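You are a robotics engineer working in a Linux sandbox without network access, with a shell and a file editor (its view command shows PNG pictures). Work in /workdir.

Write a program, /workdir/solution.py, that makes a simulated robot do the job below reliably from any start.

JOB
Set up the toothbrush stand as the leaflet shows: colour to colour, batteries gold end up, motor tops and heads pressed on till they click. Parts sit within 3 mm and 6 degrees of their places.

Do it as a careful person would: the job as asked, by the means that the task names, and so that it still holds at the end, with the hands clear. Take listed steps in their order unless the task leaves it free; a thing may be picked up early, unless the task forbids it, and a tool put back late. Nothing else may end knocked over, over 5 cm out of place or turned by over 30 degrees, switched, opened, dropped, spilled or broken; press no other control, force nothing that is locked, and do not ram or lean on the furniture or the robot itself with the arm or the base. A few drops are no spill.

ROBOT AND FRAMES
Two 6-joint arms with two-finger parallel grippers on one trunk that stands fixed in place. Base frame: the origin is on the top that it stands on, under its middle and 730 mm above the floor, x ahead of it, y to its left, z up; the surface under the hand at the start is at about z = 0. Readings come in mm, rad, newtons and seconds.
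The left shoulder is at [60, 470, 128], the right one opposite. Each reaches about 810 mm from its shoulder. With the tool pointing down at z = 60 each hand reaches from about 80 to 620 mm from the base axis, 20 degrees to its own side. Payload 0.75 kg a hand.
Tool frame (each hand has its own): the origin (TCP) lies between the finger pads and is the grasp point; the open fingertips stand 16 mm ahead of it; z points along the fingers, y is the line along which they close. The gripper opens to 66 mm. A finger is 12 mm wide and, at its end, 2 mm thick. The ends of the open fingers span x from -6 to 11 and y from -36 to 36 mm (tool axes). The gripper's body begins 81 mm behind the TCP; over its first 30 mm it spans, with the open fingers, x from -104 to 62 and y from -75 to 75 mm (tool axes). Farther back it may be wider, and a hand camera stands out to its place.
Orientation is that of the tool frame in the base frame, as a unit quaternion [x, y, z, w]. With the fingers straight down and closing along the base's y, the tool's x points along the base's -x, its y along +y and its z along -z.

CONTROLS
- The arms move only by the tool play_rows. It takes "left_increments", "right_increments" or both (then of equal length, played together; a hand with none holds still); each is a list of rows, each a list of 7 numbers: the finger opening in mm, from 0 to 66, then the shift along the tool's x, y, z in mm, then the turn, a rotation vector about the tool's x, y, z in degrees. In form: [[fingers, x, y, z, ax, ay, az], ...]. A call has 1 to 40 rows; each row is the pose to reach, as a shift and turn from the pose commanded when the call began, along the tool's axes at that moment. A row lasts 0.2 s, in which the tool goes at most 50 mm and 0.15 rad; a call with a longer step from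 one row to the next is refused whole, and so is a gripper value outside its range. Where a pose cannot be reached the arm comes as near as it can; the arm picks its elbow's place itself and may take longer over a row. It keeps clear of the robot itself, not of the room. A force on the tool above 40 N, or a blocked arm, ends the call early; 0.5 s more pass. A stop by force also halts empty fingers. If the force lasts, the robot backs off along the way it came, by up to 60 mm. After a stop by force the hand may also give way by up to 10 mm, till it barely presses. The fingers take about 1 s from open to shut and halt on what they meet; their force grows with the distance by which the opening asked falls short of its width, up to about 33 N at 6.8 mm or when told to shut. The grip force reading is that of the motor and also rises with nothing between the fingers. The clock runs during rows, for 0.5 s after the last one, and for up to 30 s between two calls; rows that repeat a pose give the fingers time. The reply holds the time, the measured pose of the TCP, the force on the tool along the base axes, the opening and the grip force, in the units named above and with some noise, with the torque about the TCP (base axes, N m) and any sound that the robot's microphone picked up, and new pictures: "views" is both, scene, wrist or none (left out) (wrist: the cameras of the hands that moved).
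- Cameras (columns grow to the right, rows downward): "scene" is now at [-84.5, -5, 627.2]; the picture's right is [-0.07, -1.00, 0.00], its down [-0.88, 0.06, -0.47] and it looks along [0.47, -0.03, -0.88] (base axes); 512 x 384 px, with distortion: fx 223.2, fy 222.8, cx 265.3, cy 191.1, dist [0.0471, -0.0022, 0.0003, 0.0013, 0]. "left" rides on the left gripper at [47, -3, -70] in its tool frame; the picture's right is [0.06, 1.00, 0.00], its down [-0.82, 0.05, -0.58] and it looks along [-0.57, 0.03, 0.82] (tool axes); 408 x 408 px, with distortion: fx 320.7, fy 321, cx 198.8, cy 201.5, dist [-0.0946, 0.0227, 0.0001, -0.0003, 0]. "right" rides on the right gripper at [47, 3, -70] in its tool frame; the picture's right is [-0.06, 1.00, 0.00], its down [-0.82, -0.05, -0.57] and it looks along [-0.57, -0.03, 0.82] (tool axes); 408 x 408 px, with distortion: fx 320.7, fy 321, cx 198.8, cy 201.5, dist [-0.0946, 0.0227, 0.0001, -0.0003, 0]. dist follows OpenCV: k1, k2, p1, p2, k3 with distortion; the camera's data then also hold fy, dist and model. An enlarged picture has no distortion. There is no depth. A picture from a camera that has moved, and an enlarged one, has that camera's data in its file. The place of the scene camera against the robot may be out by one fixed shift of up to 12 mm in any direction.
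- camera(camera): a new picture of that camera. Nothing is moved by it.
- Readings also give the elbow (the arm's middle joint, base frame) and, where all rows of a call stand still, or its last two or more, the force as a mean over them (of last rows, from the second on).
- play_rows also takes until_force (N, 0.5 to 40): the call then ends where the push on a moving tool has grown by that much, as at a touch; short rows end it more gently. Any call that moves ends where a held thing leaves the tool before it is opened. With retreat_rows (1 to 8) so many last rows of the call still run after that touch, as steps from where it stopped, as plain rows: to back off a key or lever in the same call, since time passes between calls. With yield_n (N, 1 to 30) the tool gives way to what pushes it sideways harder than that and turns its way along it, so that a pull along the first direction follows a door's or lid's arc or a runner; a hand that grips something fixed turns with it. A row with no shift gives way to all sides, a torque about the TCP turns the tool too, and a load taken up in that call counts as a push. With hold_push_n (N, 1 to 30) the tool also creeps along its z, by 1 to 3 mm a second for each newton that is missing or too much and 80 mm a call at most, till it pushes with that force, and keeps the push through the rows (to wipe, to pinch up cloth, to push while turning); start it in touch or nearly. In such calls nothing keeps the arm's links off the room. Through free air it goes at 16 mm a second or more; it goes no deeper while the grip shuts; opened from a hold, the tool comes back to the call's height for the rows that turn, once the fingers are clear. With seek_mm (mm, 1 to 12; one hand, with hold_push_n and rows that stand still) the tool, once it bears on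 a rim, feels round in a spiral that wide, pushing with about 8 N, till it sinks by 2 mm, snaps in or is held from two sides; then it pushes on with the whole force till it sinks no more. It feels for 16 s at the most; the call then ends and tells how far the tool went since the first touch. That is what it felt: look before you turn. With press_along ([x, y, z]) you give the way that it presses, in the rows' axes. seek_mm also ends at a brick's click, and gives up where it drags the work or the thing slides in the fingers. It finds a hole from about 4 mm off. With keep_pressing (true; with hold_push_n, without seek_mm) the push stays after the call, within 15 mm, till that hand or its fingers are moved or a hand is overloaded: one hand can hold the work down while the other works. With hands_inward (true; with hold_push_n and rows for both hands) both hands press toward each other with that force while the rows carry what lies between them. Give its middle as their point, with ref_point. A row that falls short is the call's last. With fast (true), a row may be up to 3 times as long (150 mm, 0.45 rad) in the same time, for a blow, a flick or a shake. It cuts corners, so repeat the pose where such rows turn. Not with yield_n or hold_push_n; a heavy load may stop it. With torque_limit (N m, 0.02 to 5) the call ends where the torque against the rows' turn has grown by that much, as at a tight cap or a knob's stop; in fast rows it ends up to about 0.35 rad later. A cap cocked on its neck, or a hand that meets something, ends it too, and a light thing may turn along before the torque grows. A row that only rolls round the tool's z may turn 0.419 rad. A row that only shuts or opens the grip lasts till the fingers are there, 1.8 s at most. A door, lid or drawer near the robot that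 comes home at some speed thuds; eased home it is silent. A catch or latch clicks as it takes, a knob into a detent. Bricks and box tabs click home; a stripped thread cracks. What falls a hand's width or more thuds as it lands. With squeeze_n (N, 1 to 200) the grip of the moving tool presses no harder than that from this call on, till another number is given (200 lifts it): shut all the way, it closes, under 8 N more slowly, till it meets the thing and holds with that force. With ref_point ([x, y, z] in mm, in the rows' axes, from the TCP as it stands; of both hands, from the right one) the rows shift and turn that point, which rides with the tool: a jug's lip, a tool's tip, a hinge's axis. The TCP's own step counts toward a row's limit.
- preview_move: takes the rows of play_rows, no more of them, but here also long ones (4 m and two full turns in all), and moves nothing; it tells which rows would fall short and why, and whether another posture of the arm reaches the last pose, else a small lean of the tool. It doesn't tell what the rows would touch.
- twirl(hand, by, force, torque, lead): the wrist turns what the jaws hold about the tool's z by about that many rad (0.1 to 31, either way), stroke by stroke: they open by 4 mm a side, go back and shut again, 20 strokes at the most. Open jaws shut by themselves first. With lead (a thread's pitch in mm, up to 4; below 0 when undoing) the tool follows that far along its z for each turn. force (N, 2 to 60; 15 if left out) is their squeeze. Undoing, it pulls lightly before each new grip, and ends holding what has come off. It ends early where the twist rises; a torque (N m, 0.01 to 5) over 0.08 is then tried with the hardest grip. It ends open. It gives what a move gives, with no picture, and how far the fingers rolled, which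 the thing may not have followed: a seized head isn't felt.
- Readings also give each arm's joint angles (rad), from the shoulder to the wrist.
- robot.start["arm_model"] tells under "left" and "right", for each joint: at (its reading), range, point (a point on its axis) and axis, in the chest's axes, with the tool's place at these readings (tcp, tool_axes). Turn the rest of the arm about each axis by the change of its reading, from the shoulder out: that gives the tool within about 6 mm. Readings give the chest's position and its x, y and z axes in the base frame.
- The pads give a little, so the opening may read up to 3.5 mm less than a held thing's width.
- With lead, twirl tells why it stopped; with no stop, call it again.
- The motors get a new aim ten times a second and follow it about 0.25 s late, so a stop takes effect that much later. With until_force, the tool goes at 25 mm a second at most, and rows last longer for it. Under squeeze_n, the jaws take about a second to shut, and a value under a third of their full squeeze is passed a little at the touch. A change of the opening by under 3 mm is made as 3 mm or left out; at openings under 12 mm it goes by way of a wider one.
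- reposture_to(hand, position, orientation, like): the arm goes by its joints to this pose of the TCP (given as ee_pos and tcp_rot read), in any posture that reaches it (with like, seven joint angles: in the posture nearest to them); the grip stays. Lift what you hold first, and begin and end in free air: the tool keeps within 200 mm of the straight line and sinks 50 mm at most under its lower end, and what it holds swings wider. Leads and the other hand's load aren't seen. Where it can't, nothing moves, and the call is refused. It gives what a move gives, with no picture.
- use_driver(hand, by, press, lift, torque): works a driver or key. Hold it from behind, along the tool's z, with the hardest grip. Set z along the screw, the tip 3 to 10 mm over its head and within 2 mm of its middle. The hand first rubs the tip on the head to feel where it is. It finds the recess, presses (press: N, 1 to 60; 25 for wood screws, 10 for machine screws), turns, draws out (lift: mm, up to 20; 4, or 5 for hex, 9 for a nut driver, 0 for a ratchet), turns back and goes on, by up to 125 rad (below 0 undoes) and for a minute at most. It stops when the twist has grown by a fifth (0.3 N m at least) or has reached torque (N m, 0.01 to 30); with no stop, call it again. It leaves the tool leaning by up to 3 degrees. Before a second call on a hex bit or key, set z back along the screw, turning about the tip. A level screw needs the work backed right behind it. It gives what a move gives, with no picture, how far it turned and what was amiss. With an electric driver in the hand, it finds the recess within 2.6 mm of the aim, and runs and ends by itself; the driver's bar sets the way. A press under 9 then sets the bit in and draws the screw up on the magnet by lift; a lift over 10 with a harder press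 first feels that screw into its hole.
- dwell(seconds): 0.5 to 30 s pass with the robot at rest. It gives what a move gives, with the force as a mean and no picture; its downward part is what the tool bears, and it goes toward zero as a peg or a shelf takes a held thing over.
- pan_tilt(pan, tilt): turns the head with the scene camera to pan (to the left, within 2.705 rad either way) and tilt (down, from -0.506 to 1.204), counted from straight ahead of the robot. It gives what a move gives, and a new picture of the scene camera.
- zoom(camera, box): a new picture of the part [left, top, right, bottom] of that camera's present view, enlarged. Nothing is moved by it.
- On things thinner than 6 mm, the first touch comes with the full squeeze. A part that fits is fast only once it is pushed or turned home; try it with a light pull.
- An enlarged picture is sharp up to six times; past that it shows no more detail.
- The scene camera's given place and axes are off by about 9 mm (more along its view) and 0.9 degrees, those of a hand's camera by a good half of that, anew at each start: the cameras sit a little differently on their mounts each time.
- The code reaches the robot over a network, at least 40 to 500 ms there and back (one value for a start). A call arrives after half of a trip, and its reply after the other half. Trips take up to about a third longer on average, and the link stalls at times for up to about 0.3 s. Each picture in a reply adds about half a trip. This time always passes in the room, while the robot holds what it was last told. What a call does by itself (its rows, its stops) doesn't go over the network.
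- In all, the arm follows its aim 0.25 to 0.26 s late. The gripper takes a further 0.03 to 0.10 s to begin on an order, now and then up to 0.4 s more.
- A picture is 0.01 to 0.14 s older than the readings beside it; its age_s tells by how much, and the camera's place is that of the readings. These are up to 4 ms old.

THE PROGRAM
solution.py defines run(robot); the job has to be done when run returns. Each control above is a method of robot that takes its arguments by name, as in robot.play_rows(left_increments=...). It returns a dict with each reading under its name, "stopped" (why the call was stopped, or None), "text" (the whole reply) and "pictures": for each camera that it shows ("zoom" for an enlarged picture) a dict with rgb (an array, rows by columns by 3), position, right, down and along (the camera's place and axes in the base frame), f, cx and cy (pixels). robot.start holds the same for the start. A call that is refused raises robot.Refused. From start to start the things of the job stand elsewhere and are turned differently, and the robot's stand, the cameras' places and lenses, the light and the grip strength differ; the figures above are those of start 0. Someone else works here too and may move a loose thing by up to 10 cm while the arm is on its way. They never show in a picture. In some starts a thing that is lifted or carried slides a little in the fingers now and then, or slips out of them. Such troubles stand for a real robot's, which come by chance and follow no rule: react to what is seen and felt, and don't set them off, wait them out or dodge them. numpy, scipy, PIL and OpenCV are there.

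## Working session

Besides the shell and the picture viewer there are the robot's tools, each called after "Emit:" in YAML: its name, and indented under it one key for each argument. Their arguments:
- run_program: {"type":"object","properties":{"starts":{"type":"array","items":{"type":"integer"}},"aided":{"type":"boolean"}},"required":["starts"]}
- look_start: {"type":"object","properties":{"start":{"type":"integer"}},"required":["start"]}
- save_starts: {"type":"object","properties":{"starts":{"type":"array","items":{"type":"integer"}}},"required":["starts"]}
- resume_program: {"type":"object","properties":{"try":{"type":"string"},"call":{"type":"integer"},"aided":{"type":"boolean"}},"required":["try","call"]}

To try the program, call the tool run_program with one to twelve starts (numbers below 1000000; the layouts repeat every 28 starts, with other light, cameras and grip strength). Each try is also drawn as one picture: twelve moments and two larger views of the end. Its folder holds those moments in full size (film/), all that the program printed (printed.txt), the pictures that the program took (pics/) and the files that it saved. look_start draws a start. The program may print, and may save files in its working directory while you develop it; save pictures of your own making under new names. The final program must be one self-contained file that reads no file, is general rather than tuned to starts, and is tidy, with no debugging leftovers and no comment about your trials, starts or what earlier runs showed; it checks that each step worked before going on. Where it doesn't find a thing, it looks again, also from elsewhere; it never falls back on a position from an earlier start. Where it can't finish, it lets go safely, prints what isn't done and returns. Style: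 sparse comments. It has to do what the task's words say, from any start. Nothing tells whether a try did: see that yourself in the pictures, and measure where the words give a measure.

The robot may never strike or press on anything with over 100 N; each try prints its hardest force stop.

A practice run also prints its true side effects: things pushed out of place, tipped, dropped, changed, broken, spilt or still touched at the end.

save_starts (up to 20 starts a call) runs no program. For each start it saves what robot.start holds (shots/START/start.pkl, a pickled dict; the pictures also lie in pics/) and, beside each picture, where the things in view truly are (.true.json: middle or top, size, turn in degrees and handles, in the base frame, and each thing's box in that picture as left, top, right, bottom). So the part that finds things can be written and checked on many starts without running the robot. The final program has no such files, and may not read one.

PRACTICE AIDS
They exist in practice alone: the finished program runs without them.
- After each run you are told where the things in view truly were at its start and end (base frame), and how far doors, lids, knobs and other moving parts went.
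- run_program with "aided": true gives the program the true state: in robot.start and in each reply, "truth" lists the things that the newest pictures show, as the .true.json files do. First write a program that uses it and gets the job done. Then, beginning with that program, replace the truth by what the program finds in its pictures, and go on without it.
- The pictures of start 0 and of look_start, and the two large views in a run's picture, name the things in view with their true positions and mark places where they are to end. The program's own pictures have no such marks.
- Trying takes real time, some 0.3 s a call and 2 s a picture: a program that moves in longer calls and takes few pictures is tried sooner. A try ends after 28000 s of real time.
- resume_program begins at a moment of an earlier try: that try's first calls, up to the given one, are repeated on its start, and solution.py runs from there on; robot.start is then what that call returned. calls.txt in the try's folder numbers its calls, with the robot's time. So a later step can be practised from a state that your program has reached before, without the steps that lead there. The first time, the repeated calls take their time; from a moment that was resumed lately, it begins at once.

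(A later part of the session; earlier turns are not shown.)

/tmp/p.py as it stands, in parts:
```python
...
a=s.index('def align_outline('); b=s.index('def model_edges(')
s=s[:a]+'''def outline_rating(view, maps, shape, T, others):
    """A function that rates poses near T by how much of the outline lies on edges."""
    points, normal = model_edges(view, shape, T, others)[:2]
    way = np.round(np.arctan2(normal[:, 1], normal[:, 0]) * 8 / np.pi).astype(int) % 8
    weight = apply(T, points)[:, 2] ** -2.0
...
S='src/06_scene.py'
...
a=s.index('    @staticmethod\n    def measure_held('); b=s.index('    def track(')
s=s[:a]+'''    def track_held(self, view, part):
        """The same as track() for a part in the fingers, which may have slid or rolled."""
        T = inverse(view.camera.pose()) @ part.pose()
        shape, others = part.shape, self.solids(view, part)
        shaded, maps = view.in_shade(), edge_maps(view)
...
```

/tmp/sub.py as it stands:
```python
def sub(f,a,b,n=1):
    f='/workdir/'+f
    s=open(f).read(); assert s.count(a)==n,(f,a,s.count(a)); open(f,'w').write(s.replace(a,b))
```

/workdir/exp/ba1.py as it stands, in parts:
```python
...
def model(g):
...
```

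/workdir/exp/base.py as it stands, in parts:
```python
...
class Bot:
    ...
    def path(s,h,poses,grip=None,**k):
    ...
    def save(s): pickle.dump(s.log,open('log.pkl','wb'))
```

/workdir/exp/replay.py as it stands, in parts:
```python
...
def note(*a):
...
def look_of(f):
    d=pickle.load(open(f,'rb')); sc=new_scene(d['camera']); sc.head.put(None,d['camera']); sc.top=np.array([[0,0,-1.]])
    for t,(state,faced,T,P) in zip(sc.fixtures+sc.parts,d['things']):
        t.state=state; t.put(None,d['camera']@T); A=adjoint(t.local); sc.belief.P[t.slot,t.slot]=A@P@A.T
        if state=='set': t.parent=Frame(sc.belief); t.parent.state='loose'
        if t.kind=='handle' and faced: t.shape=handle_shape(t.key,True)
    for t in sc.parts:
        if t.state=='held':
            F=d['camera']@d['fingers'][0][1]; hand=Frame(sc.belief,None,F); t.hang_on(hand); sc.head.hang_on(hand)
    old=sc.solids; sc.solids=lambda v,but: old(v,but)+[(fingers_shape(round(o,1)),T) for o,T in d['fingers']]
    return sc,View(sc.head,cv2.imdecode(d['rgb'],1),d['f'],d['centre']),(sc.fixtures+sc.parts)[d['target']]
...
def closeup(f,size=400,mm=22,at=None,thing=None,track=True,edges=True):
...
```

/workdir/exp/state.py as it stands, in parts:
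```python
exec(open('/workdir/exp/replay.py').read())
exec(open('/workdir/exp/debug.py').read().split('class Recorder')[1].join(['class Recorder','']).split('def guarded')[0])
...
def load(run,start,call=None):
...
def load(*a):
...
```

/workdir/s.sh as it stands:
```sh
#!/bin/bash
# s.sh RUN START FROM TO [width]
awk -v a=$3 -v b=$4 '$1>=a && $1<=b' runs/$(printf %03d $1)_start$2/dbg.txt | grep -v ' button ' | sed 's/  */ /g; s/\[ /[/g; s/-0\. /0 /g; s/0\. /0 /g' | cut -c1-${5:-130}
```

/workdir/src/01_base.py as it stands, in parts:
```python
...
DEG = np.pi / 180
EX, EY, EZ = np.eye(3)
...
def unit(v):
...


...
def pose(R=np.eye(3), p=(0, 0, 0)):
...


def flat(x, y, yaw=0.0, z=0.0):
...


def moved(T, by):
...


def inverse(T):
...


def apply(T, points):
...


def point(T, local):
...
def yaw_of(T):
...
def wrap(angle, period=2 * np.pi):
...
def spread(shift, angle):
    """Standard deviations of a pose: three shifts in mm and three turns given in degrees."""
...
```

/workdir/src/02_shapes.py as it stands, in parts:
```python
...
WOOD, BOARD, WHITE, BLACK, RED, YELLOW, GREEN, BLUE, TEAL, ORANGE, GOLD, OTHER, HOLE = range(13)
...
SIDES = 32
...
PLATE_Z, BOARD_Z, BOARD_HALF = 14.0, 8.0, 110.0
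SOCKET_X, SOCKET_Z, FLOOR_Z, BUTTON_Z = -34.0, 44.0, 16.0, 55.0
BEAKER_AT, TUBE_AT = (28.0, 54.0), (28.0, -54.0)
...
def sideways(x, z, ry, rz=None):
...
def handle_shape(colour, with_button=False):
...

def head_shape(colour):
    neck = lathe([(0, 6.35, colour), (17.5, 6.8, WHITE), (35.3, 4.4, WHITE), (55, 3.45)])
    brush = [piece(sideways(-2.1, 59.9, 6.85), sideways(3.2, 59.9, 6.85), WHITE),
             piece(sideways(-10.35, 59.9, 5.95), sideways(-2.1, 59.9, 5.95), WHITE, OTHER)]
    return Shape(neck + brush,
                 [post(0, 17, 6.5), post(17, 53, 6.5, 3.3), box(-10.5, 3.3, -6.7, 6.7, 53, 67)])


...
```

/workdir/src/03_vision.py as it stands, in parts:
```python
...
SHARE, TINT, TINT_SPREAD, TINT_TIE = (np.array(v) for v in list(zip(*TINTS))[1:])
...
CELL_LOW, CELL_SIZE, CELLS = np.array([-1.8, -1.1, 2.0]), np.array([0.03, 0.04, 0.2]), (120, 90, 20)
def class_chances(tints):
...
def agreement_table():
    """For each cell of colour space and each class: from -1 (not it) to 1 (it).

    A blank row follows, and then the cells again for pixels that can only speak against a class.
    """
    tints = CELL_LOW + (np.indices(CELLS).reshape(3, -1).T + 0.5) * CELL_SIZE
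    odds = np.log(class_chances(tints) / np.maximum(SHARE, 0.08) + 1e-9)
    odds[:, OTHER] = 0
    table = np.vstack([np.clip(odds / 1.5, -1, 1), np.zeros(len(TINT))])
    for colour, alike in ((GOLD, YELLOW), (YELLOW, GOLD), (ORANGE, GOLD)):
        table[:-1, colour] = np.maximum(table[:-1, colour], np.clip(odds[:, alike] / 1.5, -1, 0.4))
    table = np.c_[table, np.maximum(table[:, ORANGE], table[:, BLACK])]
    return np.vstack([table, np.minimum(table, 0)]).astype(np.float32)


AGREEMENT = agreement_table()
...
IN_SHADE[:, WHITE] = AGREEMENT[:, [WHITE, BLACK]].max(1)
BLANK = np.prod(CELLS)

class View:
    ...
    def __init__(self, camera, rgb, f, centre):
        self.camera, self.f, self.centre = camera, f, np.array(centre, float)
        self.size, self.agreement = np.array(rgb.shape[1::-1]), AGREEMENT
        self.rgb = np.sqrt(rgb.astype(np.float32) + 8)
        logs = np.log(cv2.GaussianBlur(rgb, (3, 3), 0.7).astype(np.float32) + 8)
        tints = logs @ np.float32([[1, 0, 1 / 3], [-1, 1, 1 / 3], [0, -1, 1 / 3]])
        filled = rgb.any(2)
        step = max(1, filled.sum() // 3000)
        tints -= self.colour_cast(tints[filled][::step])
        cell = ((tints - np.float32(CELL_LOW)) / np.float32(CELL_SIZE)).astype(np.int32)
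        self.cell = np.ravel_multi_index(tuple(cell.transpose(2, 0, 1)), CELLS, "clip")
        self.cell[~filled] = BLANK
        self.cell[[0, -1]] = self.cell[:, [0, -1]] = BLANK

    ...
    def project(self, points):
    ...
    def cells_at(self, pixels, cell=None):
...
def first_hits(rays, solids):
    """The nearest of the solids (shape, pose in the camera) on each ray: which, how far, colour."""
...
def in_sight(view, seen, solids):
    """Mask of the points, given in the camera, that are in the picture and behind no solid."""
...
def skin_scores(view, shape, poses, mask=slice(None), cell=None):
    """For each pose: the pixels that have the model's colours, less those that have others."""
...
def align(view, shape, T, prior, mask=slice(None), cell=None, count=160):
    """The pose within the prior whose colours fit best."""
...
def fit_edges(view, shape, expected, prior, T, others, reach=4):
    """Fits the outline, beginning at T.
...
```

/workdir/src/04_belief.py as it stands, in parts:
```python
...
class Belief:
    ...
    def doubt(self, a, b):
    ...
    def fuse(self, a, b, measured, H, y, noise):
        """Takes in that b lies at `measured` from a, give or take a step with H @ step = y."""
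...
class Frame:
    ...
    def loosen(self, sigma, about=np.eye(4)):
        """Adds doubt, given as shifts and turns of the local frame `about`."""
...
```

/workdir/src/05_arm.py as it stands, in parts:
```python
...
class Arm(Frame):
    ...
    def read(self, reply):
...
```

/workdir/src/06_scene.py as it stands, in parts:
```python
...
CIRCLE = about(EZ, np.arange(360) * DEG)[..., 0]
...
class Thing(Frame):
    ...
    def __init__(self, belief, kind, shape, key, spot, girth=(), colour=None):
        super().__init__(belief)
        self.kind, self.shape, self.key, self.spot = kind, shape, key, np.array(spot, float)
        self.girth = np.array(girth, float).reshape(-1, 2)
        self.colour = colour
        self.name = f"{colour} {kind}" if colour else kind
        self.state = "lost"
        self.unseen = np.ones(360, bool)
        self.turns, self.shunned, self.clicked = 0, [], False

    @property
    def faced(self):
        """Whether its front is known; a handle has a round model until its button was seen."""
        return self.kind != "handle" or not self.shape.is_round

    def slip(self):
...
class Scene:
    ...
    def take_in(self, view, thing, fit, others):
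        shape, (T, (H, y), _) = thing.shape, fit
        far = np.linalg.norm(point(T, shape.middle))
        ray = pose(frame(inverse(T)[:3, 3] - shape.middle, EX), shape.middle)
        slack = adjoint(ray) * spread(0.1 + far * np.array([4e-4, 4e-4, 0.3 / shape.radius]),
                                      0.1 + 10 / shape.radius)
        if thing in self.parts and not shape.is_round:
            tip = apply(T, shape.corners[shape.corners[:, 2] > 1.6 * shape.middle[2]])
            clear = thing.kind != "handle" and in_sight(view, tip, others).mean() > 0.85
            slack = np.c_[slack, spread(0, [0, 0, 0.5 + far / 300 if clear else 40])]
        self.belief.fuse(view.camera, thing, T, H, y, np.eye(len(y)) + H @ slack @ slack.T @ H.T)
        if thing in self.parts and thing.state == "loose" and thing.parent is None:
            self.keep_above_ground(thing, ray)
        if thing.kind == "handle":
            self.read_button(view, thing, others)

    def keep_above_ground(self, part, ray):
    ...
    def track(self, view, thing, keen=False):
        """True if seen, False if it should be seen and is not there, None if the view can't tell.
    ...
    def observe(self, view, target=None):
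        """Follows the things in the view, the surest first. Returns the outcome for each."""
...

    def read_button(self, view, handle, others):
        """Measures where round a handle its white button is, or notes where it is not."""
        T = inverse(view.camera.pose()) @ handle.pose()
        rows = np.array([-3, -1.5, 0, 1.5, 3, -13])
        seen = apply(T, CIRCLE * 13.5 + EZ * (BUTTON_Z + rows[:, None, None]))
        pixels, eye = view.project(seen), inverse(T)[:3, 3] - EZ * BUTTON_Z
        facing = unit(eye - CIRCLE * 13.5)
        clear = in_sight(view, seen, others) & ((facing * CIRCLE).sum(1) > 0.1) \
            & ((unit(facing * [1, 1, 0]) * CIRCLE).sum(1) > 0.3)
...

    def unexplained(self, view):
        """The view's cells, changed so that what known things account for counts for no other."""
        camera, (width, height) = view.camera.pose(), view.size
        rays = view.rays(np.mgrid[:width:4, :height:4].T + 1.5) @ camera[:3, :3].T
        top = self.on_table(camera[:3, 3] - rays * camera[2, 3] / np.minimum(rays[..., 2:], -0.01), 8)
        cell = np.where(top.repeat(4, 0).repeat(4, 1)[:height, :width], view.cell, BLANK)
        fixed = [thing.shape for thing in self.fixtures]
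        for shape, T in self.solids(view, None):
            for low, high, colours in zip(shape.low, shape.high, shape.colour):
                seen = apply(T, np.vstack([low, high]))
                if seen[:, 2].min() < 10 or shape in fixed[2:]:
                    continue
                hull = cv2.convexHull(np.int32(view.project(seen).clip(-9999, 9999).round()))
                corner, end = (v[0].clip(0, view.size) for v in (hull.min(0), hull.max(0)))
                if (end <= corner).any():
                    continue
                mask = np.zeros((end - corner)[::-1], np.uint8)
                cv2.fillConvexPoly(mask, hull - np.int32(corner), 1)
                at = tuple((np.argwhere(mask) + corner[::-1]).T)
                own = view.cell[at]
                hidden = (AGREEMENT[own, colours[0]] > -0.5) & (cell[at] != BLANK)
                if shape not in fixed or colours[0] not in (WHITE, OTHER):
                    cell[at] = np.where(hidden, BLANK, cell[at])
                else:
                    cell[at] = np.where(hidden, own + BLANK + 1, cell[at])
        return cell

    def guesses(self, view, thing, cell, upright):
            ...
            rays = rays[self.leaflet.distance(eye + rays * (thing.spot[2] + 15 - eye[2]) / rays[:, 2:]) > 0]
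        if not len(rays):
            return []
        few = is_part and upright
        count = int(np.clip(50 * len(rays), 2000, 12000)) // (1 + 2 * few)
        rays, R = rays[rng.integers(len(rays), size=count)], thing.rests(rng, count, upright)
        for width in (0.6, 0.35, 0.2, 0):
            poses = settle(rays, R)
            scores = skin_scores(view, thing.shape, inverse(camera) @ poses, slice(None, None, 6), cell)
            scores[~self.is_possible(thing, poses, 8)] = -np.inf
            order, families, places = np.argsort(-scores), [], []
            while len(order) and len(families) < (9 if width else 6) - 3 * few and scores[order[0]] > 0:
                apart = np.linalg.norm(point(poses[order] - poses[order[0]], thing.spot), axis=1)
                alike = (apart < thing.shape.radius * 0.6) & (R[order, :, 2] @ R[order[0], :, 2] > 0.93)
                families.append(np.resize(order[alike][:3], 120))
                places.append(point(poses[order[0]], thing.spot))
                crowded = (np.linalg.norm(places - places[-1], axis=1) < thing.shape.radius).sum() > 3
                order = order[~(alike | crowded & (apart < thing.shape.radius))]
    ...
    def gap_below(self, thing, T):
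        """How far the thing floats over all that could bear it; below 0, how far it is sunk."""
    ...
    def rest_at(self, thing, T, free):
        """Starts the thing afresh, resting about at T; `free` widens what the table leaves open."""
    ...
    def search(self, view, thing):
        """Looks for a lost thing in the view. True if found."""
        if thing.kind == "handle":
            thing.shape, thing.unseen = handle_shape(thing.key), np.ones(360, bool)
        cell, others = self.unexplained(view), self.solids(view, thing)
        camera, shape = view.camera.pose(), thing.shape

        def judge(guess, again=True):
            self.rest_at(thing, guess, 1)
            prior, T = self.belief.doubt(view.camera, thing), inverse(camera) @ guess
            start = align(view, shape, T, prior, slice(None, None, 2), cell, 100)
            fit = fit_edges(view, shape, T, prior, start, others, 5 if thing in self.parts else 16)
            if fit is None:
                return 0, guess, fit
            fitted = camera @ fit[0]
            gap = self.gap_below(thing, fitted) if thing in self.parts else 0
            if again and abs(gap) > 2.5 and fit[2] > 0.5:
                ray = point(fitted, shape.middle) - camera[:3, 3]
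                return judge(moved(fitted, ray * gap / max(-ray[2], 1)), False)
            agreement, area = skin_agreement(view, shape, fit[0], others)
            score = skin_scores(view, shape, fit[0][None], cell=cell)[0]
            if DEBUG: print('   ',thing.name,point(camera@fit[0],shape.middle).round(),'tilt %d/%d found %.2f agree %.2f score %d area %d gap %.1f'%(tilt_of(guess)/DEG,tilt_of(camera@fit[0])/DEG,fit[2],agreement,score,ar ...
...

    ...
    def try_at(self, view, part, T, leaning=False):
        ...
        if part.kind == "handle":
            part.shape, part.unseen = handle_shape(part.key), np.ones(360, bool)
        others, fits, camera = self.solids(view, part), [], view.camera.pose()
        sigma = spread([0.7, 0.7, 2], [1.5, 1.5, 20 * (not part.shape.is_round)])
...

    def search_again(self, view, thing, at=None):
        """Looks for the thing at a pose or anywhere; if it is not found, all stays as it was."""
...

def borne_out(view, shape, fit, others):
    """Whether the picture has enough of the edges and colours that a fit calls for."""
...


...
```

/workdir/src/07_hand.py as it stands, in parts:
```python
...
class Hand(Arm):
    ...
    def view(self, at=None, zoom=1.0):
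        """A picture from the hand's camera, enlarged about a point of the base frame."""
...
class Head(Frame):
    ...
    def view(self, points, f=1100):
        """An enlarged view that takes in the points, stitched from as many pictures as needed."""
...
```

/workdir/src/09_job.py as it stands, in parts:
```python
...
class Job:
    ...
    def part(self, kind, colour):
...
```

View /tmp/a.png

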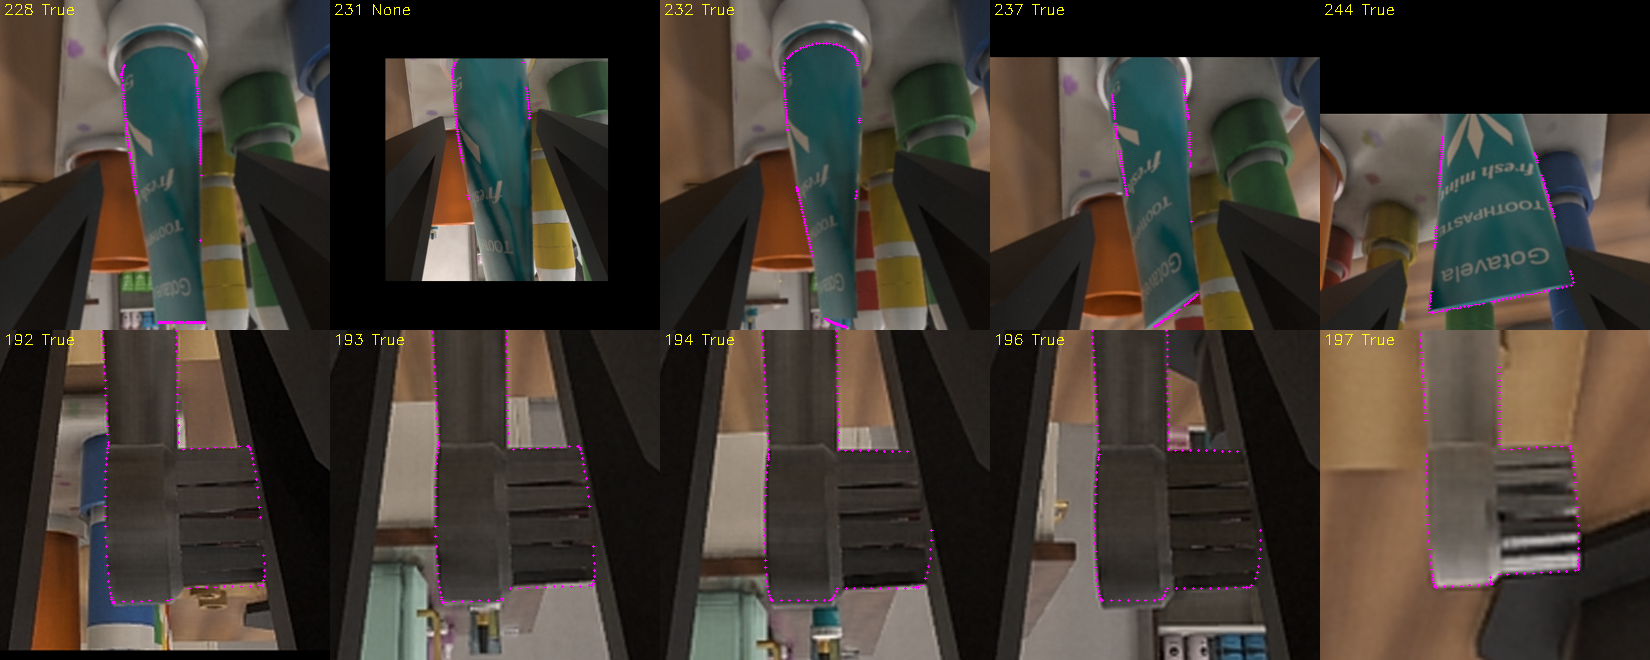

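```bash
cd /workdir && ./s.sh 22 19 515 535 100 | head -12; ./s.sh 22 19 668 690 100 | head; cat > /tmp/t.py <<'E'
exec(open('/workdir/exp/state.py').read())
R='/workdir/runs/022_start19/l%03d.pkl'
import os
ims=[]
for n in list(range(160,228)):
    if os.path.exists(R%n):
        sc,v,t=look_of(R%n)
        if t.kind=='tube': print(n); ims.append(closeup(R%n,400,65,track=False)); ims.append(closeup(R%n,400,65))
Image.fromarray(np.hstack(ims)).save('/tmp/a.png')
E
python3 /tmp/t.py
```

```text
525 survey 171 missing []
527 v172 True d [0 1.3 1.2 0 -0.1 -0.1] cam 1.7 n8
530 v173 True d [-0.1 -0.5 1.5 -0.1 -0.1 0.4] cam 1.4 n6
532 v174 True d [0 0.5 0.3 0.2 -0.1 0.2] cam 0.3 n10
532 REVIEW [('tube', '0.6', '1.0'), ('red handle', '0.4', '1.4'), ('yellow handle', '0.4', '1.1'), (
532 ===== blue head 1108s
532 plan blue head cost 0.9 right tilt 0 at 10 room 7.9
680 survey 220 missing []
682 v221 True d [3.8 -1.2 1.8 -0.5 -0.6 3.5] cam 2.3 n14
685 v222 True d [0 -0.7 1.8 0 0 -0.3] cam 2.0 n8
687 v223 True d [0.2 0.6 0.5 0 -0.2 1. ] cam 0.7 n13
689 v224 True d [0.5 -0.8 0.3 -0.1 0.2 -0.4] cam 1.1 n11
172
221
```

View /tmp/a.png

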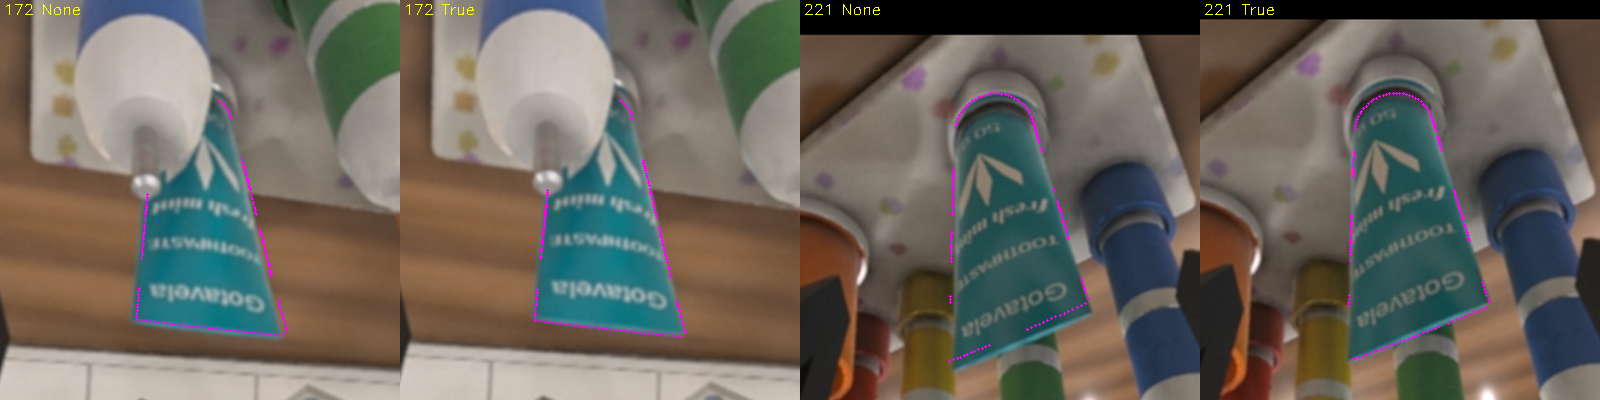

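```bash
cd /workdir; grep -B1 -h ' down ' runs/02[012]_start*/dbg.txt | grep -c SOUND; cat > /tmp/ds.py <<'E'
exec(open('/workdir/exp/state.py').read())
import re
out=[]
for d in sorted(glob.glob('/workdir/runs/02[012]_start*')):
    L=open(d+'/dbg.txt').read().split('\n'); on=False; cur=[]
    for l in L:
        if '===== stand' in l: on=True; cur=[]
        elif 'REVIEW' in l and on:
            on=False; out+=[(d,n) for n in cur]
        elif on:
            m=re.match(r'\d+\s+v(\d+) ',l)
            if m: cur.append(int(m.group(1)))
res=[]
for d,n in out:
    sc,v,t=look_of(d+'/l%03d.pkl'%n)
    if t.kind=='tube' or t.kind=='head' or sc.parts[-5].state=='set': res.append((d+'/l%03d.pkl'%n,t.kind))
pickle.dump(res,open('/workdir/exp/reviews.pkl','wb')); print(len(res),{k:sum(x[1]==k for x in res) for k in('tube','head','handle')})
ims=[]
for f,k in [r for r in res if r[1]=='head'][::3][:24]:
    ims.append(closeup(f,200,20,np.array([-2,0,58.]),edges=False))
Image.fromarray(np.vstack([np.hstack(ims[i:i+8]) for i in range(0,len(ims)//8*8,8)])).save('/tmp/a.png')
E
python3 /tmp/ds.py
```

```text
0
229 {'tube': 47, 'head': 141, 'handle': 41}
```

View /tmp/a.png

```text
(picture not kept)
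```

```bash
cd /workdir && cat > /tmp/t.py <<'E'
exec(open('/workdir/exp/state.py').read())
np.set_printoptions(precision=2,suppress=True,linewidth=200)
def tufts(view,head,others,X=-9.8,Z=59.9):
    T=inverse(view.camera.pose())@head.pose()
    face=np.array([sideways(X,Z,r) for r in (1.2,2.2,3,4.6,5.4)])
    seen=apply(T@flat(0,0,np.arange(360)[:,None]*DEG),face.reshape(-1,3))
    px=view.project(seen)
    rgb=cv2.remap(view.rgb,np.float32(px),None,cv2.INTER_LINEAR)
    tint=2*np.log(rgb[...,:2]/rgb[...,1:]).reshape(360,5,-1,2)
    way=TINT[head.key,:2]-TINT[WHITE,:2]
    tint=tint-np.median(tint[:,3:].reshape(360,-1,2),1)[:,None,None]
    along=tint@way/(way@way); off=np.abs(tint@[way[1],-way[0]])/(way@way)
    t=(along-off).clip(0,.7)/.7
    score=t[:,:3].mean((1,2))-t[:,3:].mean((1,2))
    facing=-CIRCLE@unit(inverse(T)[:3,3]-EZ*Z)
    score=np.where(facing>0.1,score,0)
    best=score.argmax()
    ang=wrap(best+np.average(wrap(np.arange(360)-best,360),weights=np.maximum(score-.8*score[best],1e-9)),360)
    return ang,score[best],score[np.abs(wrap(np.arange(360)-best,360))>35].max(),facing[0]
if __name__=='__main__':
  rows=[]
  for f,k in pickle.load(open('/workdir/exp/reviews.pkl','rb')):
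    if k!='head': continue
    sc,v,t=look_of(f); r=sc.track(v,t)
    a=tufts(v,t,None); rows.append((f[14:-4],t.colour,r,a))
  pickle.dump(rows,open('/tmp/rows.pkl','wb'))
  A=np.array([r[3] for r in rows])
  for lo,hi in((-1,.2),(.2,.35),(.35,.5),(.5,1)):
    m=(A[:,3]>lo)&(A[:,3]<=hi)
    if m.any(): print('facing',lo,hi,m.sum(),'ang',np.percentile(A[m,0],[0,10,50,90,100]),'score',np.percentile(A[m,1],[0,10,50,100]),'2nd',np.percentile(A[m,2],[50,90,100]))
  for r in rows:
    if abs(r[3][0])>5: print(r[0],r[1],r[2],np.array(r[3]))
E
python3 /tmp/t.py
```

```text
facing 0.2 0.35 3 ang [-0.97 -0.56  1.06 58.73 73.14] score [0.31 0.39 0.7  0.71] 2nd [0.03 0.13 0.16]
facing 0.35 0.5 24 ang [-12.85  -1.24   0.07   1.42   2.58] score [0.08 0.38 0.65 0.78] 2nd [0.01 0.02 0.02]
facing 0.5 1 114 ang [-4.89 -1.97 -0.14  2.19 79.76] score [0.12 0.65 0.75 0.87] 2nd [0.   0.02 0.28]
020_start9/l221 blue True [-5.66  0.25  0.    0.48]
022_start8/l227 yellow True [79.76  0.19  0.01  0.8 ]
022_start8/l228 yellow True [77.59  0.12  0.01  0.79]
022_start8/l229 yellow True [-12.85   0.08   0.01   0.42]
022_start8/l230 yellow True [73.14  0.71  0.16  0.25]
```

```bash
cd /workdir && cp -r src src_bak6 && cat > /tmp/ed.py <<'E'
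exec(open('exp/sub.py').read())
F='src/06_scene.py'
s=open(F).read()
a=s.index('    def read_button(self'); b=s.index('    def unexplained(self')
s=s[:a]+'''    def read_front(self, view, part, others):
        """Measures where round a part its button or its bristles are, or notes where they are not."""
        T = inverse(view.camera.pose()) @ part.pose()
        eye = inverse(T)[:3, 3] - EZ * BUTTON_Z
        size = view.f / np.linalg.norm(eye) * np.hypot(*unit(eye)[:2])
        if size < 0.5:
            return
        score = (button_scores if part.kind == "handle" else tuft_scores)(view, part, T, others)
        best = score.argmax()
        part.unseen &= score > -0.3
        if score[best] < (0.55 if part.faced and abs(best - 180) > 25 else 0.3):
            return
        angle = best - 180 + np.average(wrap(np.arange(360) - best, 360),
                                        weights=np.maximum(score - 0.85 * score[best], 0))
        sigma = (2.7 + 0.7 / size - 2 * unit(eye[:2]) @ CIRCLE[best, :2]) / score[best] * DEG
        measured = T @ flat(0, 0, angle * DEG)
        if part.shape.is_round:
            part.local = part.local @ inverse(T) @ measured
            part.loosen(spread(0, [0, 0, 20]))
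            part.shape = handle_shape(part.key, True)
        elif (angle * DEG / 2.5) ** 2 > sigma ** 2 + self.belief.doubt(view.camera, part)[5, 5]:
            part.loosen(spread(0, [0, 0, angle]))
        part.faced = True
        if part.parent and (sigma < 2.5 * DEG or abs(angle) > 8): note('   button', part.name, 'yaw %.1f (%.1f) sigma %.1f score %.2f off %d' % (yaw_of(view.camera.pose() @ measured) / DEG - 90, angle, sigma / DEG, score[best], wrap(best - np.arctan2(eye[1], eye[0]) / DEG, 360)))  #D
        self.belief.fuse(view.camera, part, measured, np.eye(6)[5:] / sigma, np.zeros(1), np.eye(1))

'''+s[b:]
a=s.index('def borne_out(')
s=s[:a]+'''def button_scores(view, handle, T, others):
    """For each direction round a handle: how much its white button seems to be there."""
    rows = np.array([-3, -1.5, 0, 1.5, 3, -13])
    seen = apply(T, CIRCLE * 13.5 + EZ * (BUTTON_Z + rows[:, None, None]))
    facing = unit(inverse(T)[:3, 3] - EZ * BUTTON_Z - CIRCLE * 13.5)
    clear = in_sight(view, seen, others) & ((facing * CIRCLE).sum(1) > 0.1) \\
        & ((unit(facing * [1, 1, 0]) * CIRCLE).sum(1) > 0.3)
    clear &= first_hits(unit(seen[2]), [(handle.shape, T)])[2] != WHITE
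    agree = AGREEMENT[view.cells_at(view.project(seen))]
    white = (agree[..., WHITE] - agree[..., handle.key]) / 2
    white = (white[:-1] - (white[-1] * clear[-1] + 0.5).clip(0)) * clear[:-1]
    apart = np.abs(wrap(np.arange(360)[:, None] - np.arange(360), 360))
    inside = apart < 20 * np.sqrt(1 - (rows[:-1, None, None] / 6) ** 2)
    return np.einsum("rab,rb->a", inside, white) / inside[:, 0].sum()


def tuft_scores(view, head, T, others):
    """For each direction round a head: how much its coloured middle tufts seem to be there."""
    face = np.array([sideways(9.8, BRUSH_Z, radius) for radius in (1.2, 2.2, 3, 4.6, 5.4)])
    seen = apply(T @ flat(0, 0, np.arange(360)[:, None] * DEG), face.reshape(-1, 3))
    rgb = cv2.remap(view.rgb, np.float32(view.project(seen)), None, cv2.INTER_LINEAR) + 0.1
    tints = 2 * np.log(rgb[..., :2] / rgb[..., 1:])
    tints -= np.median(tints[:, 3 * SIDES:], 1, keepdims=True)
    way = TINT[head.key, :2] - TINT[WHITE, :2]
    tinge = np.clip((tints @ way - np.abs(tints @ [way[1], -way[0]])) / (0.7 * way @ way), 0, 1)
    score = tinge[:, :3 * SIDES].mean(1) - tinge[:, 3 * SIDES:].mean(1)
    facing = CIRCLE @ unit(inverse(T)[:3, 3] - EZ * BRUSH_Z)
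    clear = in_sight(view, seen[:, 3 * SIDES::8], others).all(1) & (facing > 0.2)
    return clear * (score - 0.5 * (score < 0.1) * (facing > 0.35))


'''+s[a:]
open(F,'w').write(s)
sub(F,'''        self.unseen = np.ones(360, bool)
        self.turns, self.shunned, self.clicked = 0, [], False

    @property
    def faced(self):
        """Whether its front is known; a handle has a round model until its button was seen."""
        return self.kind != "handle" or not self.shape.is_round
''','''        self.faced, self.unseen = kind != "handle", np.ones(360, bool)
        self.turns, self.shunned, self.clicked = 0, [], False

    def forget_front(self):
        """Its front has to be seen anew; until then a handle has a round model."""
        self.faced, self.unseen = False, np.ones(360, bool)
        if self.kind == "handle":
            self.shape = handle_shape(self.key)
''')
sub(F,'''        if thing.kind == "handle":
            self.read_button(view, thing, others)
''','''        if thing.kind == "handle" or thing.kind == "head" and thing.state != "held":
            self.read_front(view, thing, others)
''')
sub(F,'''            thing.shape, thing.unseen = handle_shape(thing.key), np.ones(360, bool)
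''','''            thing.forget_front()
''')
sub(F,'''            part.shape, part.unseen = handle_shape(part.key), np.ones(360, bool)
''','''            part.forget_front()
''')
# no self-referring closure (it kept large arrays alive)
sub(F,'''        def judge(guess, again=True):
            self.rest_at(thing, guess, 1)
            prior, T = self.belief.doubt(view.camera, thing), inverse(camera) @ guess
            start = align(view, shape, T, prior, slice(None, None, 2), cell, 100)
            fit = fit_edges(view, shape, T, prior, start, others, 5 if thing in self.parts else 16)
            if fit is None:
                return 0, guess, fit
            fitted = camera @ fit[0]
            gap = self.gap_below(thing, fitted) if thing in self.parts else 0
            if again and abs(gap) > 2.5 and fit[2] > 0.5:
                ray = point(fitted, shape.middle) - camera[:3, 3]
                return judge(moved(fitted, ray * gap / max(-ray[2], 1)), False)
''','''        def judge(guess):
            for again in (True, False):
                self.rest_at(thing, guess, 1)
                prior, T = self.belief.doubt(view.camera, thing), inverse(camera) @ guess
                start = align(view, shape, T, prior, slice(None, None, 2), cell, 100)
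                fit = fit_edges(view, shape, T, prior, start, others, 5 if thing in self.parts else 16)
                if fit is None:
                    return 0, guess, fit
                fitted = camera @ fit[0]
                gap = self.gap_below(thing, fitted) if thing in self.parts else 0
                if not (again and abs(gap) > 2.5 and fit[2] > 0.5):
                    break
                ray = point(fitted, shape.middle) - camera[:3, 3]
                guess = moved(fitted, ray * gap / max(-ray[2], 1))
''')
sub(F,'''            scores = skin_scores(view, thing.shape, inverse(camera) @ poses, slice(None, None, 6), cell)
''','''            scores = np.concatenate([skin_scores(view, thing.shape, some, slice(None, None, 6), cell)
                                     for some in np.array_split(inverse(camera) @ poses, 8)])
''')
sub('src/03_vision.py','''        self.cell = np.ravel_multi_index(tuple(cell.transpose(2, 0, 1)), CELLS, "clip")
''','''        self.cell = np.int32(np.ravel_multi_index(tuple(cell.transpose(2, 0, 1)), CELLS, "clip"))
''')
sub('src/03_vision.py','BLANK = np.prod(CELLS)','BLANK = int(np.prod(CELLS))')
sub('src/03_vision.py','''    odds = np.log(class_chances(tints) / np.maximum(SHARE, 0.08) + 1e-9)
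''','''    chances = np.vstack([class_chances(some) for some in np.array_split(tints, 20)])
    odds = np.log(np.float32(chances / np.maximum(SHARE, 0.08)) + 1e-9)
''')
sub('src/02_shapes.py','SOCKET_X, SOCKET_Z, FLOOR_Z, BUTTON_Z = -34.0, 44.0, 16.0, 55.0','SOCKET_X, SOCKET_Z, FLOOR_Z, BUTTON_Z, BRUSH_Z = -34.0, 44.0, 16.0, 55.0, 59.9')
s=open('src/02_shapes.py').read(); a=s.index('def head_shape'); open('src/02_shapes.py','w').write(s[:a]+s[a:].replace('59.9','BRUSH_Z'))
sub('exp/replay.py',"if t.kind=='handle' and faced: t.shape=handle_shape(t.key,True)","t.faced=faced\n        if t.kind=='handle' and faced: t.shape=handle_shape(t.key,True)")
s=open('exp/state.py').read().replace("    return j\n","    for p in sc.fixtures+sc.parts:\n        if not hasattr(p,'faced'): p.faced=p.kind!='handle' or not p.shape.is_round\n    return j\n"); open('exp/state.py','w').write(s)
E
python3 /tmp/ed.py; cat > /tmp/t2.py <<'E'
exec(open('/workdir/exp/state.py').read())
np.set_printoptions(precision=1,suppress=True,linewidth=200)
rng=np.random.default_rng(0)
out=[]
for f,k in pickle.load(open('/workdir/exp/reviews.pkl','rb')):
    if k!='tube': continue
    sc,v,t=look_of(f); sc.observe(v,t); S=sc.stand.pose(); y0=wrap(yaw_of(inverse(S)@t.pose()),np.pi)/DEG
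    ys=[]
    for off in (0,22):
        ok=sc.search_again(v,t,S@pose(p=(*TUBE_AT,FLOOR_Z))@flat(0,0,off*DEG)); ys.append(wrap(yaw_of(inverse(sc.stand.pose())@t.pose()),np.pi)/DEG if ok else np.nan)
    eye=inverse(t.pose())@v.camera.pose()
    out.append([y0,*ys]); 
    if not max(abs(np.array(ys)-y0))<2 or abs(y0)>2: print(f[14:-4],np.array(out[-1]),eye[:3,3])
print(np.nanstd(out,0))
E
python3 /tmp/t2.py
```

```text
020_start12/l118 [-3.3  1.3 -3.4] [ 62.8  16.2 213.6]
020_start12/l158 [-2.6 -2.7 -3. ] [ 65.7  15.6 213.2]
020_start6/l151 [18.  20.6 20.6] [-100.5  -46.7  187.1]
020_start6/l205 [1.3 2.7 3.4] [ 99.4  50.5 181.6]
020_start8/l183 [42.4 -8.6 -8.6] [-50.8 -25.  212.1]
020_start8/l184 [ 42.2 -10.  -10.7] [ 37.7 103.3 181.9]
020_start8/l185 [42.6 -9.2 -9.5] [  24.9 -104.7  190.2]
020_start8/l186 [42.5 -9.6 -9.5] [ 82.9  67.9 188.6]
020_start8/l246 [2.9 3.2 4. ] [-93.3 -44.9 188. ]
020_start9/l172 [-3.9 -4.2 -3.7] [-66.7  -1.2 211.5]
021_start13/l193 [ 0.8  0.7 -1.3] [-83.5 -58.6 187.1]
021_start15/l212 [4.1 4.9 4.9] [-103.   -52.7  194.9]
021_start17/l131 [-3.8 -3.6 -3.7] [-120.5   56.5  219.6]
022_start11/l225 [-0.9  1.3  3.4] [ 96.8  57.  198.3]
[12.1  4.3  4.4]
```

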